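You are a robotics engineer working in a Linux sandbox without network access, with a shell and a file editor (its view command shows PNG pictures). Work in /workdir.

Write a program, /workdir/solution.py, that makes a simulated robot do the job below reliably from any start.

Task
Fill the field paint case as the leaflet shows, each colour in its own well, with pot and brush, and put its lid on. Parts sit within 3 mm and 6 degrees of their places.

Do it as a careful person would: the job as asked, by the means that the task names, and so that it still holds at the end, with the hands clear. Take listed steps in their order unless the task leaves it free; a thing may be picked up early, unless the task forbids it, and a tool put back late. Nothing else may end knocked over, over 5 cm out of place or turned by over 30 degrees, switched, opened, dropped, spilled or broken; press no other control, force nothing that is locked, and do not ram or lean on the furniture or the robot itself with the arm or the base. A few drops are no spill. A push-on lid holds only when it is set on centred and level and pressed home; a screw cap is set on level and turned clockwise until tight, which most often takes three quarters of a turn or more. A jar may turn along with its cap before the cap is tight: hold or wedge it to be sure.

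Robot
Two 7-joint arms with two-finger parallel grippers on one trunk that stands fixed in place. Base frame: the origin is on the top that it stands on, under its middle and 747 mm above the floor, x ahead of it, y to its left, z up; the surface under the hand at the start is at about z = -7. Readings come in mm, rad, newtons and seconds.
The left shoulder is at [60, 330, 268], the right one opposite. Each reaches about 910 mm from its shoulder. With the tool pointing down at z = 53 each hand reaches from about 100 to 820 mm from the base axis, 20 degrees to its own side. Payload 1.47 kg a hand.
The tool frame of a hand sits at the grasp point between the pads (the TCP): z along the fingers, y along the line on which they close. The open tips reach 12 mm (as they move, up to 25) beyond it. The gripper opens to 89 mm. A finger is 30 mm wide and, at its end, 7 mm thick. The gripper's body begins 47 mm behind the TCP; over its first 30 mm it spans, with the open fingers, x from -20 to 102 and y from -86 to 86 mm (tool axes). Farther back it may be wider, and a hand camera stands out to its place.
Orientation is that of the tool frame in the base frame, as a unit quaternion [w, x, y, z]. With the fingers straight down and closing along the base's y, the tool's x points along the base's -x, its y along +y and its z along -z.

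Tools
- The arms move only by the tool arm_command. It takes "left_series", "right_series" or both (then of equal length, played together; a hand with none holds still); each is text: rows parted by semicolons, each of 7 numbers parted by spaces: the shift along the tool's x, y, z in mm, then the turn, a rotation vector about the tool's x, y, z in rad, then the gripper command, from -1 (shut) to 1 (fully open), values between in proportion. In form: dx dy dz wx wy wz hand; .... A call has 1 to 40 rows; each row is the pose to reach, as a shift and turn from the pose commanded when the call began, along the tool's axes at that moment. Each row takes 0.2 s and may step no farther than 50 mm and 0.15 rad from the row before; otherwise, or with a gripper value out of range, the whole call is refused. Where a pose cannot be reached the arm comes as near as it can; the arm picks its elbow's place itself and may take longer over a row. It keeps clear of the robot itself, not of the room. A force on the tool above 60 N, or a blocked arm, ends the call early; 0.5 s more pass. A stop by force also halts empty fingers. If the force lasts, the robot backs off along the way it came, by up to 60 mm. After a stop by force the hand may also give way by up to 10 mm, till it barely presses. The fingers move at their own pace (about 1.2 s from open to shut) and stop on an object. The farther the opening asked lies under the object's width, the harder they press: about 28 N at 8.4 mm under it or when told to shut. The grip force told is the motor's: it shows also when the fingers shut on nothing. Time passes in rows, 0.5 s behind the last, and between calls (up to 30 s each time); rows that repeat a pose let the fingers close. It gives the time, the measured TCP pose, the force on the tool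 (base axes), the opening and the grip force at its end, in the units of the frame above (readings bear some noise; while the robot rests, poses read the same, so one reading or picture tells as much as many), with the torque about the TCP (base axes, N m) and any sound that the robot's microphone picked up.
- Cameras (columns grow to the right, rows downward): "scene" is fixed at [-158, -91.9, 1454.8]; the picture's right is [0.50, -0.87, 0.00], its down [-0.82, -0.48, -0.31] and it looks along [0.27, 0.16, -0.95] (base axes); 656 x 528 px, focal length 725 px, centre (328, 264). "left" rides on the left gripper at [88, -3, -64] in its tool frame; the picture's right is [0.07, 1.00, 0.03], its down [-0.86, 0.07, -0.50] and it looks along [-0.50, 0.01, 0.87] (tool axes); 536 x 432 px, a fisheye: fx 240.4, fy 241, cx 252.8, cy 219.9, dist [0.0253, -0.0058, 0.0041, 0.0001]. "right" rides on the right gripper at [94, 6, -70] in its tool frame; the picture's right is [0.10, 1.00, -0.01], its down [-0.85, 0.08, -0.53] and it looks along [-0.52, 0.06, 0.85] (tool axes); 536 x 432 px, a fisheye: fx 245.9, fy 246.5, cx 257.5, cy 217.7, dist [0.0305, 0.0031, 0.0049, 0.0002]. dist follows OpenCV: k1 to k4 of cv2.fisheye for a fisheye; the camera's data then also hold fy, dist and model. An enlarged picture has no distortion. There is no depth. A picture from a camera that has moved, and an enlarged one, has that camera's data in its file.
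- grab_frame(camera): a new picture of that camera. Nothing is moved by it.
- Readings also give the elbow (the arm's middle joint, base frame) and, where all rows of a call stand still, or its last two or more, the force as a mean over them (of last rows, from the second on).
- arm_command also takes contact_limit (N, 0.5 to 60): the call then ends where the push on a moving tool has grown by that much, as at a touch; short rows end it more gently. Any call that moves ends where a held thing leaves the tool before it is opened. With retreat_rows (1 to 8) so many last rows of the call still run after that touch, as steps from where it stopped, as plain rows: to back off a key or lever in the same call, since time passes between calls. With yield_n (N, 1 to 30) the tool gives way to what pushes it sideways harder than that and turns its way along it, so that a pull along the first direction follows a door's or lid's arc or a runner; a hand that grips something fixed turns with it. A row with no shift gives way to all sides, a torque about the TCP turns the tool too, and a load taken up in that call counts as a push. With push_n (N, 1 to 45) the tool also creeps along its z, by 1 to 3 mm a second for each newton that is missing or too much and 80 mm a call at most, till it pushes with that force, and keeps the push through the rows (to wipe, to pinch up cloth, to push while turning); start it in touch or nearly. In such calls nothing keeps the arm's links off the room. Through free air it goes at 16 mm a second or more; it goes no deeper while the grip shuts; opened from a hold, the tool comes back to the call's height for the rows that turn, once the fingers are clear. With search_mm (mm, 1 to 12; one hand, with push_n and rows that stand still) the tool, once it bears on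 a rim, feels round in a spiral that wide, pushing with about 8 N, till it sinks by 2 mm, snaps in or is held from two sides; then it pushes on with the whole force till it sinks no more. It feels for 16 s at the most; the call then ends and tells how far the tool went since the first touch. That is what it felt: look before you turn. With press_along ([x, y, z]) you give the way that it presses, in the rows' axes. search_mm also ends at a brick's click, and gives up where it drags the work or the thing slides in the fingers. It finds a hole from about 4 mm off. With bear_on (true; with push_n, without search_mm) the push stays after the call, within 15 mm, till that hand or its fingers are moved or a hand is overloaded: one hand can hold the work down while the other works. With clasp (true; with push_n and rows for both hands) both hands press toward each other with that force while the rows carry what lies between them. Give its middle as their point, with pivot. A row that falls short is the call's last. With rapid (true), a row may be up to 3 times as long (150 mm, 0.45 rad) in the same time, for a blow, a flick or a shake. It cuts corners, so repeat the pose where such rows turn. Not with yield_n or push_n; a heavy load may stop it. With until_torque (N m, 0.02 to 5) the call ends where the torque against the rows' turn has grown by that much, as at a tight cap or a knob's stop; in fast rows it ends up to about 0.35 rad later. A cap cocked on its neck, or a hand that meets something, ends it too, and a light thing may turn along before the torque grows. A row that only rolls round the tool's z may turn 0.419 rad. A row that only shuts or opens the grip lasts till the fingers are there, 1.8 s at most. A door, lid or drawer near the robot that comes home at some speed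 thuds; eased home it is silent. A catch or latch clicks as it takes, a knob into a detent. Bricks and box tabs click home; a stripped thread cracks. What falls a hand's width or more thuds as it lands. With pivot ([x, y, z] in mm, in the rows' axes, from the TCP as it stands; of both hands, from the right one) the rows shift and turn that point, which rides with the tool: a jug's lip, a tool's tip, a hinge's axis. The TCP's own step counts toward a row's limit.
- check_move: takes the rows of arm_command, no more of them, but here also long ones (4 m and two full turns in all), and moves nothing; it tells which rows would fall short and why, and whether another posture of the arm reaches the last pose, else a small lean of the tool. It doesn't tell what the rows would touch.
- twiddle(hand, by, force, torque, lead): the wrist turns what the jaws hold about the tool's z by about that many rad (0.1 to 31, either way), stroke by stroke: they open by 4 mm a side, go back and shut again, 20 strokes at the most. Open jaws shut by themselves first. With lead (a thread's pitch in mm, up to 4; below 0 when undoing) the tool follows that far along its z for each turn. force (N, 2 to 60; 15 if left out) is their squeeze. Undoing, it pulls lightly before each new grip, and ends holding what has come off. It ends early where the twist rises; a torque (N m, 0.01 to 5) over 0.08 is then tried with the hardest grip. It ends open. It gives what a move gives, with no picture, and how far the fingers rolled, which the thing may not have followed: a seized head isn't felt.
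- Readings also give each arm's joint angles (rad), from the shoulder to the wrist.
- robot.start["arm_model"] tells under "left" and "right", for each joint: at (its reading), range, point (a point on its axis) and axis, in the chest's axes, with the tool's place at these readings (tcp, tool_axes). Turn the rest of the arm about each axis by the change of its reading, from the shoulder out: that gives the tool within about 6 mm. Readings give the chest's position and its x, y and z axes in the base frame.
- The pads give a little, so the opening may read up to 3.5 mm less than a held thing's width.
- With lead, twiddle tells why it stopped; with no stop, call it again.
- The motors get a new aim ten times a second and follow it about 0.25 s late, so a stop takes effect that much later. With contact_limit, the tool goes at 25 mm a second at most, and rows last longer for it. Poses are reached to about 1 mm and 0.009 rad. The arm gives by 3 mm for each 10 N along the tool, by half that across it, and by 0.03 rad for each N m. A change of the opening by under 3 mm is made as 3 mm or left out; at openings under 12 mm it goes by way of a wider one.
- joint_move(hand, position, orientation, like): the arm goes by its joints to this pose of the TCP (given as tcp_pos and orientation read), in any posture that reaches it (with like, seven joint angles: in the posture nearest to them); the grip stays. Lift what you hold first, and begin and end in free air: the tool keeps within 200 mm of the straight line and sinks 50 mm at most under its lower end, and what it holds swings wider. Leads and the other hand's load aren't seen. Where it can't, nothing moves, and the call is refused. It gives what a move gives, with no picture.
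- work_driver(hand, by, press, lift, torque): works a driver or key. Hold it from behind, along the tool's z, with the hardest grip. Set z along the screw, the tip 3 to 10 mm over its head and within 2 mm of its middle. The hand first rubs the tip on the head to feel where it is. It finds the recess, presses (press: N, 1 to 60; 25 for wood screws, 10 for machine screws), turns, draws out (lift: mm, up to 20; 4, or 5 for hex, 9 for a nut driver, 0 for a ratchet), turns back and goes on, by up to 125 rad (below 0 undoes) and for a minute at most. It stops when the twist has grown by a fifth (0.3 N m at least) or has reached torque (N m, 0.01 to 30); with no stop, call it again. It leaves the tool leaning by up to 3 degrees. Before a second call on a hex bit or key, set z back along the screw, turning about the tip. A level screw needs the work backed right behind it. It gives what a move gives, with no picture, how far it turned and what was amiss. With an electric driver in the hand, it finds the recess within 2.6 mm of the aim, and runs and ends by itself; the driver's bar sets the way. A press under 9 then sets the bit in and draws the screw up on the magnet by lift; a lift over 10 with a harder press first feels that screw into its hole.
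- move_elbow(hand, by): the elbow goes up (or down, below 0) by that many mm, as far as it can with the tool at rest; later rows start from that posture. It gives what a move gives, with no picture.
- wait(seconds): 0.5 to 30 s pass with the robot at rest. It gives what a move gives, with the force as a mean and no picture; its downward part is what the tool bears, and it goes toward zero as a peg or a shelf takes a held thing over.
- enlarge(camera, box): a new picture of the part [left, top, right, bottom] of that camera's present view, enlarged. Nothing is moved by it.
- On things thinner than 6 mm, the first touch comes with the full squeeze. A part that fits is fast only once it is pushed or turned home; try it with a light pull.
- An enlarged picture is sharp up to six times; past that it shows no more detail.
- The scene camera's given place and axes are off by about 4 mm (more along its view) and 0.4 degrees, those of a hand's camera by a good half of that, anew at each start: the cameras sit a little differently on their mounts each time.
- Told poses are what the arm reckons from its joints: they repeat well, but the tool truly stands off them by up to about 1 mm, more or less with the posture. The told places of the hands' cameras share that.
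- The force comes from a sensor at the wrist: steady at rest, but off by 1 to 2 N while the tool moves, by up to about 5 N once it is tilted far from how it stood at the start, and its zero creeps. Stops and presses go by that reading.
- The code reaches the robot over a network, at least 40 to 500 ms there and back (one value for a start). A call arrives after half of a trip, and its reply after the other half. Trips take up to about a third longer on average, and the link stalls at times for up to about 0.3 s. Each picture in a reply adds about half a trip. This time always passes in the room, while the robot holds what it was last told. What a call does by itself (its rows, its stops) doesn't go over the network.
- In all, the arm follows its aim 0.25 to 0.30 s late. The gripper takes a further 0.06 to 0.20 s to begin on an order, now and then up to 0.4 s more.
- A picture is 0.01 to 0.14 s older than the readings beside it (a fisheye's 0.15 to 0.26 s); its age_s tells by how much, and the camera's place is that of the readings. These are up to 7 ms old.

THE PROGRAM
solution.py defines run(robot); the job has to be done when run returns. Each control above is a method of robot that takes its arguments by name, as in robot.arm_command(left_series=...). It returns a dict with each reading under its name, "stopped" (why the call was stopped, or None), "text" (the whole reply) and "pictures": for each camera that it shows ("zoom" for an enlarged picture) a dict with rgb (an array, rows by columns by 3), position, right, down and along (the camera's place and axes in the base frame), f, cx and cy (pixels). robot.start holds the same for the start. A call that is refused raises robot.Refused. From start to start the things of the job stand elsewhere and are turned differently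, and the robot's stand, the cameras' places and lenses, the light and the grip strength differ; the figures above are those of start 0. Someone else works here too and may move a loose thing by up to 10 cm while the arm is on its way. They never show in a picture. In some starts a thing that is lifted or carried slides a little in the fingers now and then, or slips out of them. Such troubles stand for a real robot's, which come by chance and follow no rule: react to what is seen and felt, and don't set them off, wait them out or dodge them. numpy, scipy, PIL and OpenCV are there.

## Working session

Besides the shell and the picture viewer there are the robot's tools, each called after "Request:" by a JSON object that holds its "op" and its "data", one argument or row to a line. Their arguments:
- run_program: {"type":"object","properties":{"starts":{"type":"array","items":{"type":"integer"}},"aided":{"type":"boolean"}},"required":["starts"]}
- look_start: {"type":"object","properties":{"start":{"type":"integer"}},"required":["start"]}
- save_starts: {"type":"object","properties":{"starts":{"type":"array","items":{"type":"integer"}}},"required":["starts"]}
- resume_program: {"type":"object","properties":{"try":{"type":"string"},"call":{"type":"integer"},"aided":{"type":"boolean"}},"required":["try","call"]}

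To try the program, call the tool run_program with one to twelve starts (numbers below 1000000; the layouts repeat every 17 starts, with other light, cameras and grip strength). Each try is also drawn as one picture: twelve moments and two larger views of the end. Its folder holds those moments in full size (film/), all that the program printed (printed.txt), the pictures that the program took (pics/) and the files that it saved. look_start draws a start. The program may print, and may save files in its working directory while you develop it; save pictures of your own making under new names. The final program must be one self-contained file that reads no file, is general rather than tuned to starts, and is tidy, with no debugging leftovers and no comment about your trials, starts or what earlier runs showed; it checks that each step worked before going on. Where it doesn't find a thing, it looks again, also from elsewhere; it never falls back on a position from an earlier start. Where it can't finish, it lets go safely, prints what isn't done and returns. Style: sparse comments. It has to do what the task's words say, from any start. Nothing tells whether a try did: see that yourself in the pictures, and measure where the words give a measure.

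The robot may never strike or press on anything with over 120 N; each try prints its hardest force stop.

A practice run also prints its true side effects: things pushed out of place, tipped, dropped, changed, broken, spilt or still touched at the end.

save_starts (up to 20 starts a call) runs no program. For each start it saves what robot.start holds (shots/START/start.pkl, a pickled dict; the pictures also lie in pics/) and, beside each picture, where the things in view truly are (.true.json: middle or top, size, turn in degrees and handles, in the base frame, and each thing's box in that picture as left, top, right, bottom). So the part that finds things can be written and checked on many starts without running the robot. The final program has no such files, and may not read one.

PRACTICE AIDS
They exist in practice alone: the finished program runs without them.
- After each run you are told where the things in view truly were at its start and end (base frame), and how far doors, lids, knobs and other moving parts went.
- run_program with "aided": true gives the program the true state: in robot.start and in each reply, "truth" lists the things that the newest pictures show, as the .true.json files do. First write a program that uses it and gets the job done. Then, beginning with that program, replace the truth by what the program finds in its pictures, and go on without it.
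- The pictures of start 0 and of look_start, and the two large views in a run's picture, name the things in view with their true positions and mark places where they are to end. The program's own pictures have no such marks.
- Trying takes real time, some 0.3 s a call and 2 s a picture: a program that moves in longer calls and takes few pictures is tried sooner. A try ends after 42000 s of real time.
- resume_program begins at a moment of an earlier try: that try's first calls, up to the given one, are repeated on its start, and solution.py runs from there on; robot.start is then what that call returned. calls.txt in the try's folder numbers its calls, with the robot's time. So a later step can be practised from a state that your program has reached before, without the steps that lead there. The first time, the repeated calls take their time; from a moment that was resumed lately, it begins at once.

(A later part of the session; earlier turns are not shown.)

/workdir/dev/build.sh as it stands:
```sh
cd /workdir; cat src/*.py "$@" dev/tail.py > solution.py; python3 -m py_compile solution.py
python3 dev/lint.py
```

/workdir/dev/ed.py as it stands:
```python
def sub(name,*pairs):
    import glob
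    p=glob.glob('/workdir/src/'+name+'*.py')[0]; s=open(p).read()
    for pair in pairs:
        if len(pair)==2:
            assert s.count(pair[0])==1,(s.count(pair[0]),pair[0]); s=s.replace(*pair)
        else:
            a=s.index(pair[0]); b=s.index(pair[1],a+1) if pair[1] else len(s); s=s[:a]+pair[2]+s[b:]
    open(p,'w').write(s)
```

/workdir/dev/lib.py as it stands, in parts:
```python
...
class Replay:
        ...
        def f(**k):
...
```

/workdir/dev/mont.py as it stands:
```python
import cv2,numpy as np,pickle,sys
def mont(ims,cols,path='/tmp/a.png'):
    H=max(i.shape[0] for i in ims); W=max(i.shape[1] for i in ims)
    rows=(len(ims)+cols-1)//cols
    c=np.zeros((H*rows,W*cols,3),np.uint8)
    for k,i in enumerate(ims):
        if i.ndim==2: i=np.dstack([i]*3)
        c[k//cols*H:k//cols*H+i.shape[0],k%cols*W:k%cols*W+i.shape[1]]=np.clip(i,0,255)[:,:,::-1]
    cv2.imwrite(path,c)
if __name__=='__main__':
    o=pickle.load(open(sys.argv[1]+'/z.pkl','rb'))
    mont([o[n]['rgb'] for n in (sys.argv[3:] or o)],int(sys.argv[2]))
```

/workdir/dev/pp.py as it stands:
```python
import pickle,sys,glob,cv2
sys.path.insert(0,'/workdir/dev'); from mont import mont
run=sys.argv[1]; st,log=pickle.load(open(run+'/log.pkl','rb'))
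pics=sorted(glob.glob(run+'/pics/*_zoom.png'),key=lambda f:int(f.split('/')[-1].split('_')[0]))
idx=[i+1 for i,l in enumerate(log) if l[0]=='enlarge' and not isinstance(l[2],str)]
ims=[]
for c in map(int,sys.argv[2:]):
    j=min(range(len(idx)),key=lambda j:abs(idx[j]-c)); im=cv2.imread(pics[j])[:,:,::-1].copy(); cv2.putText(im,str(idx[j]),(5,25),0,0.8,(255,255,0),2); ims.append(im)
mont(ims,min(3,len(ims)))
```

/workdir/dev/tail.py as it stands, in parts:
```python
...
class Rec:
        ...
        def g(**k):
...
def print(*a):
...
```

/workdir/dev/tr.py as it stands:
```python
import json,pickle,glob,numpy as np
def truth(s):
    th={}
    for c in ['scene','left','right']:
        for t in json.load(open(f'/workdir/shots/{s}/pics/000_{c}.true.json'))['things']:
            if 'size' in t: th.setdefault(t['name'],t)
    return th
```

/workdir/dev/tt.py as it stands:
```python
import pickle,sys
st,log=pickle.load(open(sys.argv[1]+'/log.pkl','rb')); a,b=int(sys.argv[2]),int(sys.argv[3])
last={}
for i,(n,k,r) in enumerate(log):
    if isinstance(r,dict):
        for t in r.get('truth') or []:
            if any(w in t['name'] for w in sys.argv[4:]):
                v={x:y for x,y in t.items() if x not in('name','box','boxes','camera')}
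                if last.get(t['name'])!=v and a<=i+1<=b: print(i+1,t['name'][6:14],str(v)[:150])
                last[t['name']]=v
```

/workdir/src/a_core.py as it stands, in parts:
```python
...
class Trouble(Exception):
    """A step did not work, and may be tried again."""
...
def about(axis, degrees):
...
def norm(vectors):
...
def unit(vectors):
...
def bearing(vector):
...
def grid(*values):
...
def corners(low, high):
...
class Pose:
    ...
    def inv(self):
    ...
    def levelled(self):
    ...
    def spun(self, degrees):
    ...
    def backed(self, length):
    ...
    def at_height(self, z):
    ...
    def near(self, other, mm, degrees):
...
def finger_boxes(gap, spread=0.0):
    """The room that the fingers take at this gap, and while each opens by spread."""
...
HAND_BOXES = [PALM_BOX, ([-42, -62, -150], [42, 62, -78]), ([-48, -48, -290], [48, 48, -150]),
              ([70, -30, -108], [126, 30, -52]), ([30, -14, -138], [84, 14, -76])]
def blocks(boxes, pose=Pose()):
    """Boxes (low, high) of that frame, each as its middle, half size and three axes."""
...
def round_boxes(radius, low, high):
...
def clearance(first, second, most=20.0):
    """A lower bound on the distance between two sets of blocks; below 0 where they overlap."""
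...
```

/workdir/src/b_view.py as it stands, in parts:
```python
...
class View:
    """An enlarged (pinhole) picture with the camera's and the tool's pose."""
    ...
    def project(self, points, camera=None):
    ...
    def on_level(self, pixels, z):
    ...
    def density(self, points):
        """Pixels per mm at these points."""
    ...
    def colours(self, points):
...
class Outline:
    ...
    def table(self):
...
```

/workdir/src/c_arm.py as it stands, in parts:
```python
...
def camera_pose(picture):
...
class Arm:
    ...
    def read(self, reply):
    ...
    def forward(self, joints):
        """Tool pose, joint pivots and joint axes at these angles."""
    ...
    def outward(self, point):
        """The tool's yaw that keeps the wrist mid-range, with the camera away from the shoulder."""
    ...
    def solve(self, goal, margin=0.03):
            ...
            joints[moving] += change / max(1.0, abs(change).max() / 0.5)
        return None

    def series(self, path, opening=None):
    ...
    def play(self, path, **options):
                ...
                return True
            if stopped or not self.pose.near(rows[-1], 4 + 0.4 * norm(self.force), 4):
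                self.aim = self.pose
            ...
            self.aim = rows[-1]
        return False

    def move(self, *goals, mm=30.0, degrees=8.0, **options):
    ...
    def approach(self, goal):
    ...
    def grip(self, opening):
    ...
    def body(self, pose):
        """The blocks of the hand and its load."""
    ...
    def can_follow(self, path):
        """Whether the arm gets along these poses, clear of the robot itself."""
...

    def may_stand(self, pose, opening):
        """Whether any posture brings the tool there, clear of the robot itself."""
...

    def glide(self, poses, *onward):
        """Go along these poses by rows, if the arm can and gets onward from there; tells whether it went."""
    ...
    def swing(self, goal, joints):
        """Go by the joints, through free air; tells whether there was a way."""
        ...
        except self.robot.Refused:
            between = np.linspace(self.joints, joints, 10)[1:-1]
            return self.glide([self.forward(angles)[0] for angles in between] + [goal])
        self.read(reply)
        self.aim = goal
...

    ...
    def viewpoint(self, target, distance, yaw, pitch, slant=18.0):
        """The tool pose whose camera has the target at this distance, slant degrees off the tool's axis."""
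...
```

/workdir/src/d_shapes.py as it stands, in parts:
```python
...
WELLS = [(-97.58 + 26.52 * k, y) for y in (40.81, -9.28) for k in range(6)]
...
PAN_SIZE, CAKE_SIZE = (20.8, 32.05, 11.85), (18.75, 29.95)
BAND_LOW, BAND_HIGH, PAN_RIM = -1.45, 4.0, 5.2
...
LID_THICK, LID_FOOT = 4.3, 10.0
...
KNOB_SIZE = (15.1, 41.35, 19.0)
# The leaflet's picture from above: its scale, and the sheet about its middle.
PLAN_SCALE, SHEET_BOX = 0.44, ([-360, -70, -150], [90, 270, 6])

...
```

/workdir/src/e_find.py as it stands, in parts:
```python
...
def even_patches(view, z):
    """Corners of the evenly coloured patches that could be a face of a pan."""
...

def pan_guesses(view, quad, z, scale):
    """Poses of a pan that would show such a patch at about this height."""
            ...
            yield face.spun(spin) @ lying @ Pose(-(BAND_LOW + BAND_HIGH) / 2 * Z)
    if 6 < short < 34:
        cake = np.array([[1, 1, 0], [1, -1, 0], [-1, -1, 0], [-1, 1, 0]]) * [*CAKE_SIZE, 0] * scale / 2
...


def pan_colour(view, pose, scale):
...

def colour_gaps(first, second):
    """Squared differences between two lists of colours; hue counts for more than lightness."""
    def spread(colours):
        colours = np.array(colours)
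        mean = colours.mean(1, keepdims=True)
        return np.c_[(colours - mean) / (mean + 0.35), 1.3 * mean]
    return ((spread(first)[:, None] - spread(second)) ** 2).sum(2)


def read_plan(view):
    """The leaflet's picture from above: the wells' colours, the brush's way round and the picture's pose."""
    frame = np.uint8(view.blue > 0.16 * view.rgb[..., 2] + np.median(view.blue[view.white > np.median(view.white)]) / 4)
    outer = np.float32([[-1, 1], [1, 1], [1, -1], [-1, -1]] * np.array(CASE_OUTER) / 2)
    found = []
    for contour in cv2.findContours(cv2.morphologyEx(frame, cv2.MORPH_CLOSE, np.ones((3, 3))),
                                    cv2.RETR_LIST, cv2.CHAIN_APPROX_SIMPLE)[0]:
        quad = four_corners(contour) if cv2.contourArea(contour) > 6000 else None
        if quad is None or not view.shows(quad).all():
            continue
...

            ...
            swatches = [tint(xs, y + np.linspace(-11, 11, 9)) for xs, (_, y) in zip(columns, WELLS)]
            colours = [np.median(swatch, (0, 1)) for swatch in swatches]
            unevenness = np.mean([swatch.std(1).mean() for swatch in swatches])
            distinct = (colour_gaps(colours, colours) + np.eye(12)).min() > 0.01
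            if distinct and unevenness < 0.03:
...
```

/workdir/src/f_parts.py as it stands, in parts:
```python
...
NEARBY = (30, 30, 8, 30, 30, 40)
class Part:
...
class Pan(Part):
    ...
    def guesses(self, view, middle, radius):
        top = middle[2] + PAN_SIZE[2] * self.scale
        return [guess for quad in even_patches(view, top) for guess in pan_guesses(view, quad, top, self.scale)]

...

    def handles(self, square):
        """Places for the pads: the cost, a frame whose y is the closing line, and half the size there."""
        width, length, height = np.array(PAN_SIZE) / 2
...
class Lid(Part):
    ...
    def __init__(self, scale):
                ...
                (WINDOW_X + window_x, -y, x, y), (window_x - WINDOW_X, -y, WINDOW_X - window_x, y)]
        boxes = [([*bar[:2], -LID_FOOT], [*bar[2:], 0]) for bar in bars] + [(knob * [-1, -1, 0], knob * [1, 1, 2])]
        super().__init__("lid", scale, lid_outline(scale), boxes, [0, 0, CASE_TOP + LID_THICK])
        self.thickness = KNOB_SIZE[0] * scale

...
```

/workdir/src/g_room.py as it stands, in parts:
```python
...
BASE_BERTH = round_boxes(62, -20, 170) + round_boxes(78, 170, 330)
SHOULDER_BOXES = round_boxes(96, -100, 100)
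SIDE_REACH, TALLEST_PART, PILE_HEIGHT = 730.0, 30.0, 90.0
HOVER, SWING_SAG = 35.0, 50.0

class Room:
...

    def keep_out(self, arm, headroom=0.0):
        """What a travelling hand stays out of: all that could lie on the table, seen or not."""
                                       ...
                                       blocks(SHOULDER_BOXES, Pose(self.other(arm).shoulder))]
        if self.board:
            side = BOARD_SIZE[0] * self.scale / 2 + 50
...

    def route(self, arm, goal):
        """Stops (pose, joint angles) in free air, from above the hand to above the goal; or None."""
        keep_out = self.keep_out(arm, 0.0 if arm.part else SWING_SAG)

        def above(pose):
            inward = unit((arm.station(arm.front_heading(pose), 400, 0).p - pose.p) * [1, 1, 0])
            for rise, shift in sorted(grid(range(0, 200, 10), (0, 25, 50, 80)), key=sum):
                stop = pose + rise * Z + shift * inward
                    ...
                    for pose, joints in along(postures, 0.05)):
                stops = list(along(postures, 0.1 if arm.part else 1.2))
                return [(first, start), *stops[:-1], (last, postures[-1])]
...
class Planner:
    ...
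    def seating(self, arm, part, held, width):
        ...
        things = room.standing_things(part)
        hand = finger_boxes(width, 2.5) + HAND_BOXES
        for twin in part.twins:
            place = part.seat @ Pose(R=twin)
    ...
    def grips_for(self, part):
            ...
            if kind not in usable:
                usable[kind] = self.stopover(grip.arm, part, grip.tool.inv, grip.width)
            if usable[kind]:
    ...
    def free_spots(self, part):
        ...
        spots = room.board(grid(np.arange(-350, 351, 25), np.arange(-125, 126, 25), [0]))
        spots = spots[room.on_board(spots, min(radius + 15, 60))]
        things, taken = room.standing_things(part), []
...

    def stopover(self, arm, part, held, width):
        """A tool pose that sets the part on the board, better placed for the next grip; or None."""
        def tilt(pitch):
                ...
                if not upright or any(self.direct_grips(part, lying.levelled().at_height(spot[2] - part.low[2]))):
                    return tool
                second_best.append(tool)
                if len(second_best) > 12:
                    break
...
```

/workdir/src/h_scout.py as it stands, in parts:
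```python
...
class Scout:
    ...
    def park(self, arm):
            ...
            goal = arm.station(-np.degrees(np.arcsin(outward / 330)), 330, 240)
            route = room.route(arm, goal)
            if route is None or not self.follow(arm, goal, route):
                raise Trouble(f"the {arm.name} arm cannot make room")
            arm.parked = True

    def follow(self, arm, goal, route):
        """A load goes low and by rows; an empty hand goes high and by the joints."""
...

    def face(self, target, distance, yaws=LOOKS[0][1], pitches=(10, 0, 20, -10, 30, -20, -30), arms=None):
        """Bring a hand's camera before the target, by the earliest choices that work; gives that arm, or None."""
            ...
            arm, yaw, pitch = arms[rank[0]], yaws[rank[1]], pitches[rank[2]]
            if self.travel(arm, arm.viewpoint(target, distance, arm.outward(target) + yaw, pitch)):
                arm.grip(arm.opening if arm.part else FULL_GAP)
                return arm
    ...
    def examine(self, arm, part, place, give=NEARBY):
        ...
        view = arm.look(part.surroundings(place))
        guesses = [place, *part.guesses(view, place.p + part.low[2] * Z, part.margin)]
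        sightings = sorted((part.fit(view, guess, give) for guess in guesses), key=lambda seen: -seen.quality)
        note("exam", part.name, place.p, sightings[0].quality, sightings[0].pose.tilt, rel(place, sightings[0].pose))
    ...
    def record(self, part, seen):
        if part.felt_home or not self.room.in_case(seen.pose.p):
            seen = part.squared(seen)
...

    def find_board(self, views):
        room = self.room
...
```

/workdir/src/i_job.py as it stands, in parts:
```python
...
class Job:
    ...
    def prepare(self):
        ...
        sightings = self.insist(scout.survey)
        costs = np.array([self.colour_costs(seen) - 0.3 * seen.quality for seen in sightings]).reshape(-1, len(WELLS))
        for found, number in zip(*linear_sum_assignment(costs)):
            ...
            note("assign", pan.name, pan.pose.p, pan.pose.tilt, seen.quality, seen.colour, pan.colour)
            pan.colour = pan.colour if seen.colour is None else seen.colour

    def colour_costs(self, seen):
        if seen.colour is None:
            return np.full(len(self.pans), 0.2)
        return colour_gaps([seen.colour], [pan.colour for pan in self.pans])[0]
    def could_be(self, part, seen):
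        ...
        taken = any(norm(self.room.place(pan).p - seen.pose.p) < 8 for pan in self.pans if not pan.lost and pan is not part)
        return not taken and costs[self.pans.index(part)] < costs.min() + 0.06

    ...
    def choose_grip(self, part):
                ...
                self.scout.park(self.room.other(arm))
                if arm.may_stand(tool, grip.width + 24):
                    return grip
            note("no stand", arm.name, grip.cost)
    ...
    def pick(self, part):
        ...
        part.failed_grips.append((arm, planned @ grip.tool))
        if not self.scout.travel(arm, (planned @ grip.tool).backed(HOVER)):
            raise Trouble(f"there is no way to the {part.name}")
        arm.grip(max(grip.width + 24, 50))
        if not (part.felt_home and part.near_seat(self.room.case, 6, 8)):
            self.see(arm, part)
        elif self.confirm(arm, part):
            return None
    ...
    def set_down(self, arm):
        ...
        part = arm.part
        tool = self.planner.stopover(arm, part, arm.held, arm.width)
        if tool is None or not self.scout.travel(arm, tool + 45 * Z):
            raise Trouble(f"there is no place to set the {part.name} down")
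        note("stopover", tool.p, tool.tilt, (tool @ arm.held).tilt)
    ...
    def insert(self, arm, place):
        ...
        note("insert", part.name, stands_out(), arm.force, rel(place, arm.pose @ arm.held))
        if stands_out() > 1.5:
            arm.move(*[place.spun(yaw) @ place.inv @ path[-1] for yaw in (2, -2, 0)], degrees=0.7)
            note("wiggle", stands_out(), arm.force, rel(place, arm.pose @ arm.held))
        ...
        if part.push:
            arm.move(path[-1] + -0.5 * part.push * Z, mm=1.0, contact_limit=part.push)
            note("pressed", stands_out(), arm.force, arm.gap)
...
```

```bash
cd /workdir && cat > /tmp/e.py <<'E'
exec(open('/workdir/dev/ed.py').read())
sub('c',('''            between = np.linspace(self.joints, joints, 10)[1:-1]
            return self.glide([self.forward(angles)[0] for angles in between] + [goal])
''','''            return False
'''),('4 + 0.4 * norm(self.force)','4 + 0.7 * norm(self.force)'),
('def may_stand(self, pose, opening):','def may_stand(self, pose, opening=None):'))
sub('e',('def pan_guesses(view, quad, z, scale):','    if 6 < short < 34:','''def pan_guesses(view, quad, floor, scale):
    """Poses of a pan on about this floor that would show such a patch."""
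    half = np.array(PAN_SIZE) * scale / 2
    flat = view.on_level(quad, floor + 2 * half[2])
    sides = sorted([flat[1] - flat[0] + flat[2] - flat[3], flat[2] - flat[1] + flat[3] - flat[0]], key=norm)
    short, long = norm(np.array(sides)) / 2 / scale
    if not 13 < long < 48:
        return
    face = Pose(flat.mean(0), about(Z, bearing(sides[1]) - 90))
    if 14 < short < 24 and 25 < long < 36:
        yield face + -half[2] * Z
        yield face @ Pose(-half[2] * Z, about(Y, 180))
    if short < 9:
        rise, R = (half[0], about(Y, 90)) if long > 27 else (half[1], about(Y, 90) @ about(Z, 90))
        band = Pose(view.on_level(quad, floor + 2 * rise).mean(0), face.R)
        for spin in (0, 180):
            yield band.spun(spin) @ Pose(-rise * Z, R) @ Pose(-(BAND_LOW + BAND_HIGH) / 2 * Z)
'''),
('def colour_gaps(first, second):','def read_plan(view):','''def colour_gaps(first, second):
    """Squared differences between two lists of colours, each trait in units of its scatter.

    Gloss and shade leave the hue alone when it is taken in linear light.
    """
    def traits(colours):
        light = np.power(colours, 2.2)
        tint = light - light.mean(1, keepdims=True)
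        return unit(tint), norm(tint) + 1e-3, np.min(colours, 1)

    (hue, strength, paleness), (other_hue, other_strength, other_paleness) = traits(first), traits(second)
    hue_scatter = 0.07 + 1e-3 / np.minimum(strength[:, None], other_strength) ** 2
    return ((norm(hue[:, None] - other_hue) / hue_scatter) ** 2
            + (np.log((strength[:, None] + 0.04) / (other_strength + 0.04)) / 0.3) ** 2
            + ((paleness[:, None] - other_paleness) / 0.12) ** 2)


'''),
('colours = [np.median(swatch, (0, 1)) for swatch in swatches]','colours = [np.median(swatch, (0, 1)) / PRINT_PALENESS for swatch in swatches]'),
('(colour_gaps(colours, colours) + np.eye(12)).min() > 0.01','(colour_gaps(colours, colours) + np.eye(len(WELLS))).min() > 0.9'))
sub('d',('''# The leaflet's picture from above: its scale, and the sheet about its middle.
PLAN_SCALE, SHEET_BOX = 0.44, ([-360, -70, -150], [90, 270, 6])''','''# The leaflet's picture from above, and the sheet about its middle.
PLAN_SCALE, PRINT_PALENESS = 0.44, 1.25
SHEET_BOX = ([-360, -70, -150], [90, 270, 6])'''))
sub('f',('''        top = middle[2] + PAN_SIZE[2] * self.scale
''','''    def handles(self, square):
        """Places for''','''        patches = even_patches(view, middle[2] + PAN_SIZE[2] * self.scale)
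        return [guess for quad in patches for guess in pan_guesses(view, quad, middle[2], self.scale)]

    def fit(self, view, guess, give=NEARBY):
        pose, quality, _, _ = super().fit(view, guess, give)
        if unit(pose.inv(view.camera.p))[2] < -0.3:
            underside = view.colours(pose(grid((-6, 0, 6), (-10, 0, 10), [self.low[2]])))
            is_white = len(underside) and np.median(underside.min(1) - 0.65 * underside.max(1)) > 0
            quality *= 1.0 if is_white else 0.5
        return Sighting(pose, quality, view, pan_colour(view, pose, self.scale))

'''),
('''        boxes = [([*bar[:2], -LID_FOOT], [*bar[2:], 0]) for bar in bars] + [(knob * [-1, -1, 0], knob * [1, 1, 2])]
''','''        boxes = [([*bar[:2], -LID_FOOT], [*bar[2:], 0]) for bar in bars]
        boxes += [([-x, -y, -LID_FOOT], [x, y, -LID_THICK]), (knob * [-1, -1, 0], knob * [1, 1, 2])]
'''))
sub('g',('''SHOULDER_BOXES = round_boxes(96, -100, 100)
''',''),('''HOVER, SWING_SAG = 35.0, 50.0''','''HOVER, SWING_SAG, WIDE_BERTH = 35.0, 50.0, 35.0'''),
('def keep_out(self, arm, headroom=0.0):','        if self.board:','''def keep_out(self, arm, headroom=0.0, berth=0.0):
        """What a travelling hand stays out of: the other arm, and all that could lie on the table."""
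        top = self.board_top + TALLEST_PART + headroom
        other_arm = round_boxes(62 + berth, -290, -100) + round_boxes(96 + berth, -100, 100)
        things = self.tall_things() + [blocks([([-2e3, -2e3, -99], [2e3, 2e3, top])]),
                                       blocks(other_arm, Pose(self.other(arm).shoulder))]
'''),
('def route(self, arm, goal):','def route(self, arm, goal, by_joints=False):'),
('self.keep_out(arm, 0.0 if arm.part else SWING_SAG)','self.keep_out(arm, SWING_SAG if by_joints else 0.0, WIDE_BERTH)'),
('(0, 25, 50, 80))','(0, 25, 50, 80, 120, 160))'),
('0.1 if arm.part else 1.2','1.2 if by_joints else 0.1'),
('''        hand = finger_boxes(width, 2.5) + HAND_BOXES
''','''        hand = finger_boxes(width - 6, 5.5) + HAND_BOXES
'''),
('spots = spots[room.on_board(spots, min(radius + 15, 60))]','spots = spots[room.on_board(spots, min(radius + 15, 60)) & ~room.in_case(spots)]'),
('usable[kind] = self.stopover(grip.arm, part, grip.tool.inv, grip.width)','usable[kind] = any(self.stopovers(grip.arm, part, grip.tool.inv, grip.width))'),
('''    def stopover(self, arm, part, held, width):
        """A tool pose that sets the part on the board, better placed for the next grip; or None."""''','''    def stopovers(self, arm, part, held, width):
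        """Tool poses that set the part on the board, better placed for the next grip."""'''),
('''> 12:
                return None''','''> 12:
                return'''),
('''                    return tool
                second_best.append(tool)
''',None,'''                    yield tool
                elif len(second_best) < 12:
                    second_best.append(tool)
                else:
                    break
        yield from reversed(second_best)


'''))
sub('h',('''            route = room.route(arm, goal)
            if route is None or not self.follow(arm, goal, route):
''','''            if not self.go(arm, goal):
'''),
('    def follow(self, arm, goal, route):','    def face(self','''    def follow(self, arm, goal, by_joints):
        route = self.room.route(arm, goal, by_joints)
        if route is None:
            return False
        arm.parked = False
        if by_joints:
            if not arm.aim.near(route[0][0], 1, 1):
                arm.move(route[0][0])
            arrived = all(arm.swing(*stop) for stop in route[1:])
        else:
            arrived = arm.glide([pose for pose, _ in route], goal)
        if arrived and not arm.aim.near(goal, 1, 1):
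            arrived = arm.can_follow([goal])
            if arrived:
                arm.approach(goal)
        return arrived

    def go(self, arm, goal):
        """By preference a load goes low and by rows, an empty hand high and by the joints."""
        return any(self.follow(arm, goal, by_joints) for by_joints in (not arm.part, bool(arm.part)))

    def travel(self, arm, goal):
        """Go there with the other arm out of the way; tells whether there was a way."""
        if not self.room.reaches(arm, goal):
            return False
        self.park(self.room.other(arm))
        return arm.may_stand(goal) and self.go(arm, goal)

'''),
('''            if self.travel(arm, arm.viewpoint(target, distance, arm.outward(target) + yaw, pitch)):
''','''            goal = arm.viewpoint(target, distance, arm.outward(target) + yaw, pitch)
            if clearance(arm.body(goal), self.room.keep_out(arm, berth=WIDE_BERTH)) > 0 and self.travel(arm, goal):
'''),
('''        guesses = [place, *part.guesses(view, place.p + part.low[2] * Z, part.margin)]
''','''        foot = place.at_height(place(corners(part.low, part.high))[:, 2].min()).p
        guesses = [place, *part.guesses(view, foot, part.margin)]
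'''),
('''        if part.felt_home or not self.room.in_case(seen.pose.p):''','    def find_board','''        inside = self.room.in_case(seen.pose.p)
        if part.felt_home or not inside:
            seen = part.squared(seen)
        seen = seen._replace(pose=part.like(seen.pose, (part.pose or seen.pose).levelled()))
        part.pose, part.lost = seen.pose if part.felt_home and inside else self.room.settled(part, seen), False

'''))
sub('i',('self.colour_costs(seen) - 0.3 * seen.quality','np.minimum(self.colour_costs(seen), 40) - 20 * seen.quality'),
('''            pan.colour = pan.colour if seen.colour is None else seen.colour
''',''),('np.full(len(self.pans), 0.2)','np.full(len(self.pans), 12.0)'),
('costs[self.pans.index(part)] < costs.min() + 0.06','costs[self.pans.index(part)] < costs.min() + 4'),
('''        if not self.scout.travel(arm, (planned @ grip.tool).backed(HOVER)):
            raise Trouble(f"there is no way to the {part.name}")
        arm.grip(max(grip.width + 24, 50))
''','''        arm.grip(max(grip.width + 24, 50))
        if not self.scout.travel(arm, (planned @ grip.tool).backed(HOVER)):
            raise Trouble(f"there is no way to the {part.name}")
'''),
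('''                if arm.may_stand(tool, grip.width + 24):
''','''                if all(arm.may_stand(pose, max(grip.width + 24, 50)) for pose in (tool, tool.backed(HOVER))):
'''),
('''        tool = self.planner.stopover(arm, part, arm.held, arm.width)
        if tool is None or not self.scout.travel(arm, tool + 45 * Z):
''','''        options = itertools.islice(self.planner.stopovers(arm, part, arm.held, arm.width), 4)
        tool = next((tool for tool in options if self.scout.travel(arm, tool + 45 * Z)), None)
        if tool is None:
'''),
('''        if stands_out() > 1.5:
            raise''','''        if stands_out() > part.depth - 1.9:
            raise'''),
('path[-1] + -0.5 * part.push * Z','path[-1] + -0.7 * part.push * Z'))
E
python3 /tmp/e.py && sh dev/build.sh; cat dev/plan_test.py
```

```text
exec(open('/workdir/dev/lib.py').read())
import time
def note(*a): pass
NAMES='yellow orange red pink purple blue teal green beige brown grey black'.split()
CASES={0:(281,46,-91),1:(286,306,-94),10:(306,130,-102),11:(280,40,-93),12:(278,-48,-80),13:(326,-90,-79),14:(305,348,-91)}
def make(n):
    T={}
    for k in range(n,37,17): T={**truth(k),**T}
    room=Room([Arm(Fake(n),k) for k in ('right','left')]); lid=T['paint case lid']; s=room.scale=lid['size'][0]/246
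    room.board_top=lid['foot_top_z'][0]; room.table_top=room.board_top-10.5*s
    if n in CASES: x,y,a=CASES[n]; room.case=Pose([x,y,0]).spun(a)
    elif 'field paint case' in T: room.case=Pose(T['field paint case']['centre']).spun(T['field paint case']['yaw'])
    elif 'paint work board' in T: room.case=Pose(T['paint work board']['centre']).spun(T['paint work board']['yaw'])@Pose([-33*s,-66*s,0])
    else: room.case=Pose(T['paint case leaflet']['centre']).spun(T['paint case leaflet']['yaw'])@Pose([-33*s,-337,0])
    room.case=room.case.at_height(room.board_top+8.7*s); room.board=room.case@Pose(np.array([33,66,-8.7])*s); room.leaflet=room.case@Pose([168,264,26],about(X,60))
    room.parts=[Pan(k,s,None) for k in range(12)]+[Brush(s,True),Pot(s),Lid(s)]
    for p,name in zip(room.parts,[f'large {c} paint pan' for c in NAMES]+['red travel brush','steel water pot','paint case lid']):
        if name not in T: continue
        t=T[name]; p.pose=Pose(t['centre']).spun(t['yaw']); p.lost=False; p.t=t
        if t['tilt']>80: p.pose=p.pose@Pose(R=about(Y,90))
        if 'brush' not in name: p.pose=p.pose+(room.floor(p.pose.p)-p.pose(corners(p.low,p.high))[:,2].min())*Z
        if 5<t['tilt']<80: p.pose=p.pose.at_height(room.board_top+6)
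    return room
def go(room,a,goal):
    r=room.route(a,goal); a.aim=goal; a.joints=a.solve(goal); return '' if r else 'NOROUTE'
if __name__=='__main__':
  for n in map(int,sys.argv[1:]):
    room=make(n); pl=Planner(room); out=[]; t0=time.time()
    for p in room.parts:
        txt=''
        for k in range(3):
            if p.lost: break
            g=next(pl.grips_for(p),None)
            if g is None: txt+='NONE%s'%p.pose.p.round(); break
            txt+=g.arm.name[0]+'%d'%g.cost
            a=g.arm; txt+=go(room,a,(p.pose@g.tool).backed(HOVER)); a.part,a.held,a.gap=p,g.tool.inv,g.width; a.aim=p.pose@g.tool+HOVER*Z; a.joints=a.solve(a.aim)
            if a.joints is None: txt+='NOLIFT'; a.joints=a.solve(p.pose@g.tool)
            st=pl.seating(g.arm,p,p.like(g.tool.inv,Pose(R=FINGERS_DOWN)) if isinstance(p,Brush) else g.tool.inv,g.width)
            if st: txt+=go(room,a,room.case@st[1]@a.held.inv+HOVER*Z); a.part=None; a.gap=56; break
            tool=pl.stopover(g.arm,p,g.tool.inv,g.width); txt+='(%d,%d lean%d)>'%(*p.pose.p[:2],180-(p.pose@g.tool).tilt)
            txt+=go(room,a,tool+45*Z); a.part=None; a.gap=56
            p.pose=(tool@g.tool.inv).levelled().at_height(room.board_top-p.low[2])
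        p.seated=True; p.lost=False; out.append(txt)
    print(n,*out,'%.0fs'%(time.time()-t0),flush=True)
```

```bash
cd /workdir && sed -i 's/tool=pl.stopover(g.arm,p,g.tool.inv,g.width)/tool=next(pl.stopovers(g.arm,p,g.tool.inv,g.width))/; s/r=room.route(a,goal); /r=room.route(a,goal,not a.part); /' dev/plan_test.py && (timeout 560 python3 dev/plan_test.py 0 1 2 3 4 5 6 7 8 > /tmp/o1 2>&1 &  timeout 560 python3 dev/plan_test.py 9 10 11 12 13 14 15 16 > /tmp/o2 2>&1; wait; cat /tmp/o1 /tmp/o2)
```

```text
0 r6 l5 l7 r6 l9 r7 r4 l8 l13 l6(242,408 lean10)>l4 l15(171,-78 lean0)>r5 l5 l9 l4 r6 4s
1 l13 l31 l7 l7 l6 l7 l8(137,482 lean10)>l8 l11 l12 l17(249,683 lean20)>l16 r17 r4 l30 l5 l11 17s
2 l4 r23 r5 r5 r18(137,-413 lean30)>r5 r8 r23(168,57 lean0)>l5 r5 l20(122,-254 lean0)>l10 l8 l6 l3 l6 l5 r5 5s
3 r6 l4 r14 r8 l7 r12 l3 l17(230,-300 lean0)>r6 r4 r15NOROUTE(169,366 lean0)>r10 l6 r12 l5 l3 r6 4s
4 l9 l8 r13 l9 l10 l5 l11 r4 l8 l8 l13(192,24 lean0)>r4 l5 l9 l5 r6 4s
5 r8 l7 r6 l11 l4 r19(163,179 lean0)>l4 r4 l8(103,-229 lean10)>r5 r5 r7(178,251 lean0)>r7 r11 r6 r11 l4 r6 6s
6 l5 r5 r7(149,224 lean0)>r6 r8 l5 l6(191,-296 lean0)>l8 r7 l11 l6 r5 r6 l30 r6 l5 r6 4s
7 r20 l10 l9 l7(34,-211 lean0)>l8 l7(168,-264 lean0)>l8 l6 l7 l6 r5 l12 l9 l6 r6 l5 r6 4s
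8 r8 r18 l9 l7 r7 l7 l7 r15(85,-21 lean10)>r4 r5 l13 l4 r28 l9 l5 r6 4s
9 l6 l9 r16 l8 l5 r36 l7 l11 r8 r4 l5 l4 l9 l4 r6 3s
10 r5 r17 l7 r4 l9 r4 r46 l29 l8 l11 l5 r7 r7 l5 r7 3s
11 r9 l5 l12 r8 l4 l32 r6 l7 l8 r10 l6 r7 l6 l4 r6 2s
12 r7 l33 l7 r32 l9 l7 r4 r9 l8 r6 l6 l5 l5 l4 r5 3s
13 l4 r6 r10 l8 l19 l5 l7 r5 r11 r6 r5 r21(188,249 lean0)>l5 l5 l5 r6 3s
14 l6 l13 l8 l9 l8 l13(194,523 lean0)>l10 l4 l7 r8(156,206 lean0)>l8 l9 l10 l10 l26 l5 l7 15s
15 l3 l23 l5 l7(119,-210 lean0)>l7 r4 r13(59,83 lean0)>r9 l3 l17(169,-304 lean0)>l10 r30 l8 l6 r9 l10 l3 r6 7s
16 r7 l7(172,-287 lean0)>l7 r8 l7 l8(70,-219 lean10)>l7 r5 l6 l6 l10 l6 l11(52,-82 lean19)>r5 l8 l9 l5 r6 6s
```

```bash
cd /workdir && cat >> dev/lib.py <<'E'
def logged_view(run,call,_c={}):
    """a View straight from the log, with the told camera pose"""
    if run not in _c: _c[run]=pickle.load(open(run+'/log.pkl','rb'))[1]
    log=_c[run]; pics=sorted(glob.glob(run+'/pics/*_zoom.png'),key=lambda f:int(f.split('/')[-1].split('_')[0]))
    idx=[i+1 for i,l in enumerate(log) if l[0]=='enlarge' and not isinstance(l[2],str)]; r=log[call-1][2]
    p=dict(r['pictures']['zoom'],rgb=cv2.imread(pics[idx.index(call)])[:,:,::-1].copy()); v=View(p,camera_pose(p),None); v.raw=p['rgb']; v.truth={t['name']:t for t in r.get('truth') or []}; return v
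E
cat > /tmp/t.py <<'E'
exec(open('/workdir/dev/lib.py').read())
run='runs/023_start9'; log=pickle.load(open(run+'/log.pkl','rb'))[1]; pan=Pan(1,0.995,None); ims=[]
for c in range(829,1010):
    if log[c-1][0]!='enlarge': continue
    T=[t for t in log[c-1][2]['truth'] if 'orange' in t['name']]
    if not T: continue
    v=logged_view(run,c); p=np.array(T[0]['centre'])
    S=[pan.fit(v,g) for g in pan.guesses(v,np.r_[p[:2],1.5 if v.density(p)<3 else 7],12) if norm(v.project(g.p)-v.project(p))<12*v.density(p)]
    s=max(S,key=lambda s:s.quality,default=None)
    print(c,'dens %.1f'%v.density(p),unit(v.camera.p-p),len(S),s and ('%.2f'%s.quality,s.pose.p-p,round(s.pose.tilt),s.colour))
E
python3 /tmp/t.py
```

```text
829 dens 1.5 [ 0.06 -0.67  0.74] 5 ('0.59', array([-1.43,  3.95, -4.63]), 90, array([0.95, 0.51, 0.25], dtype=float32))
830 dens 6.7 [ 0.06 -0.67  0.74] 9 ('0.71', array([-0.62, -2.78,  1.73]), 90, array([0.96, 0.51, 0.28], dtype=float32))
831 dens 6.7 [ 0.06 -0.67  0.74] 8 ('0.72', array([-0.58, -2.63,  1.57]), 90, array([0.98, 0.53, 0.28], dtype=float32))
832 dens 6.7 [ 0.06 -0.67  0.74] 5 ('0.25', array([ 6.4 ,  2.96, -6.04]), 75, array([0.84, 0.81, 0.88], dtype=float32))
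833 dens 6.3 [ 0.06 -0.67  0.74] 0 None
834 dens 5.7 [ 0.06 -0.67  0.74] 0 None
835 dens 4.9 [ 0.06 -0.67  0.74] 0 None
836 dens 6.8 [ 0.06 -0.67  0.74] 4 ('0.74', array([-0.56, -2.75,  1.66]), 90, array([0.96, 0.5 , 0.26], dtype=float32))
837 dens 6.7 [ 0.06 -0.67  0.74] 0 None
838 dens 6.7 [ 0.06 -0.67  0.74] 0 None
839 dens 6.7 [ 0.06 -0.67  0.74] 0 None
840 dens 6.8 [ 0.06 -0.67  0.74] 0 None
841 dens 6.3 [ 0.06 -0.67  0.74] 0 None
842 dens 4.5 [ 0.06 -0.67  0.74] 0 None
843 dens 3.5 [ 0.06 -0.67  0.74] 0 None
849 dens 1.7 [ 0.01 -0.59  0.8 ] 4 ('0.66', array([-5.45,  4.04, -4.13]), 90, array([1.06, 0.59, 0.32], dtype=float32))
850 dens 9.0 [ 0.01 -0.59  0.8 ] 14 ('0.68', array([-2.5, -2.2,  2.1]), 90, array([0.99, 0.5 , 0.27], dtype=float32))
855 dens 1.6 [ 0.12 -0.1   0.99] 6 ('0.60', array([-2.83, -1.63, -5.36]), 86, array([0.94, 0.53, 0.31], dtype=float32))
856 dens 4.1 [ 0.12 -0.1   0.99] 0 None
859 dens 1.9 [0.16 0.07 0.99] 8 ('0.60', array([ 0.55, -2.17, -5.69]), 89, array([0.92, 0.51, 0.32], dtype=float32))
860 dens 4.8 [0.16 0.07 0.99] 0 None
863 dens 1.5 [0.32 0.03 0.95] 4 ('0.55', array([-2.46, -0.45, -5.74]), 91, array([0.88, 0.5 , 0.33], dtype=float32))
866 dens 2.0 [-0.36  0.07  0.93] 0 None
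867 dens 5.1 [-0.36  0.07  0.93] 0 None
873 dens 1.7 [ 0.28 -0.43  0.86] 0 None
876 dens 2.2 [-0.42 -0.34  0.84] 0 None
877 dens 5.8 [-0.42 -0.34  0.84] 0 None
878 dens 5.8 [-0.42 -0.34  0.84] 0 None
883 dens 1.4 [0.29 0.61 0.74] 0 None
886 dens 1.8 [-0.01  0.75  0.67] 0 None
890 dens 1.4 [ 0.2  -0.78  0.6 ] 0 None
893 dens 2.5 [-0.04 -0.82  0.57] 0 None
898 dens 2.1 [-0.02 -0.21  0.98] 8 ('0.42', array([ 1.94,  0.84, -6.15]), 90, array([0.9 , 0.45, 0.23], dtype=float32))
899 dens 5.3 [-0.02 -0.21  0.98] 6 ('0.00', array([-7.63, -6.54, -0.06]), 90, array([0.27, 0.29, 0.38], dtype=float32))
900 dens 5.3 [-0.02 -0.21  0.98] 2 ('0.00', array([-5.11, -8.84, -0.06]), 90, None)
903 dens 1.8 [ 0.51 -0.17  0.84] 4 ('0.41', array([-2.24, -1.94, -5.63]), 92, array([0.95, 0.53, 0.32], dtype=float32))
904 dens 4.5 [ 0.51 -0.17  0.84] 0 None
907 dens 1.7 [-0.03  0.56  0.83] 4 ('0.68', array([ 3.13, -7.63, -6.33]), 90, array([0.89, 0.46, 0.26], dtype=float32))
908 dens 4.3 [-0.03  0.56  0.83] 8 ('0.72', array([ 2.75, -2.53, -0.26]), 90, array([0.91, 0.46, 0.25], dtype=float32))
911 dens 1.5 [0.44 0.5  0.75] 0 None
916 dens 2.6 [-0.53 -0.22  0.82] 0 None
922 dens 1.9 [-0.57  0.4   0.72] 0 None
929 dens 3.1 [-0.17 -0.66  0.73] 0 None
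932 dens 3.2 [ 0.32 -0.64  0.7 ] 0 None
933 dens 8.3 [ 0.32 -0.64  0.7 ] 0 None
937 dens 1.8 [-0.4  -0.69  0.6 ] 0 None
942 dens 1.3 [-0.08  0.83  0.55] 0 None
945 dens 1.3 [0.29 0.8  0.53] 0 None
948 dens 1.7 [-0.48  0.71  0.51] 0 None
952 dens 4.1 [-0.05 -0.87  0.49] 0 None
955 dens 3.6 [ 0.25 -0.84  0.48] 0 None
961 dens 3.3 [-0.36 -0.82  0.45] 0 None
967 dens 1.5 [ 0.06 -0.67  0.74] 4 ('0.61', array([-1.36,  3.87, -4.94]), 90, array([0.9 , 0.49, 0.24], dtype=float32))
968 dens 6.8 [ 0.06 -0.67  0.74] 9 ('0.72', array([-0.52, -3.24,  1.55]), 90, array([0.99, 0.51, 0.28], dtype=float32))
969 dens 6.7 [ 0.06 -0.67  0.74] 6 ('0.25', array([ 6.53,  2.19, -5.89]), 75, array([0.81, 0.81, 0.87], dtype=float32))
970 dens 6.4 [ 0.06 -0.67  0.74] 0 None
971 dens 5.7 [ 0.06 -0.67  0.74] 0 None
972 dens 4.9 [ 0.06 -0.67  0.74] 0 None
973 dens 6.7 [ 0.06 -0.67  0.74] 4 ('0.75', array([-0.48, -3.14,  1.54]), 90, array([0.92, 0.48, 0.24], dtype=float32))
974 dens 6.8 [ 0.06 -0.67  0.74] 0 None
975 dens 6.8 [ 0.06 -0.67  0.74] 0 None
976 dens 6.8 [ 0.06 -0.67  0.74] 0 None
977 dens 6.7 [ 0.06 -0.67  0.74] 0 None
978 dens 6.2 [ 0.06 -0.67  0.74] 0 None
979 dens 4.5 [ 0.06 -0.67  0.74] 0 None
980 dens 3.5 [ 0.06 -0.67  0.74] 0 None
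983 dens 1.6 [ 0.12 -0.1   0.99] 6 ('0.60', array([-2.94, -1.64, -5.31]), 86, array([0.93, 0.52, 0.31], dtype=float32))
986 dens 1.9 [0.15 0.06 0.99] 8 ('0.60', array([ 0.85, -1.83, -5.71]), 89, array([0.9 , 0.49, 0.3 ], dtype=float32))
989 dens 1.5 [0.32 0.03 0.95] 4 ('0.34', array([-1.94,  1.48, -3.42]), 89, array([0.99, 0.74, 0.54], dtype=float32))
992 dens 2.0 [-0.36  0.07  0.93] 0 None
998 dens 1.7 [ 0.28 -0.43  0.86] 0 None
1001 dens 2.2 [-0.42 -0.34  0.84] 0 None
1006 dens 1.4 [0.29 0.61 0.74] 0 None
1009 dens 1.7 [-0.01  0.75  0.67] 0 None
```

```bash
cd /workdir
sh dev/build.sh
```

```text
(no output)
```

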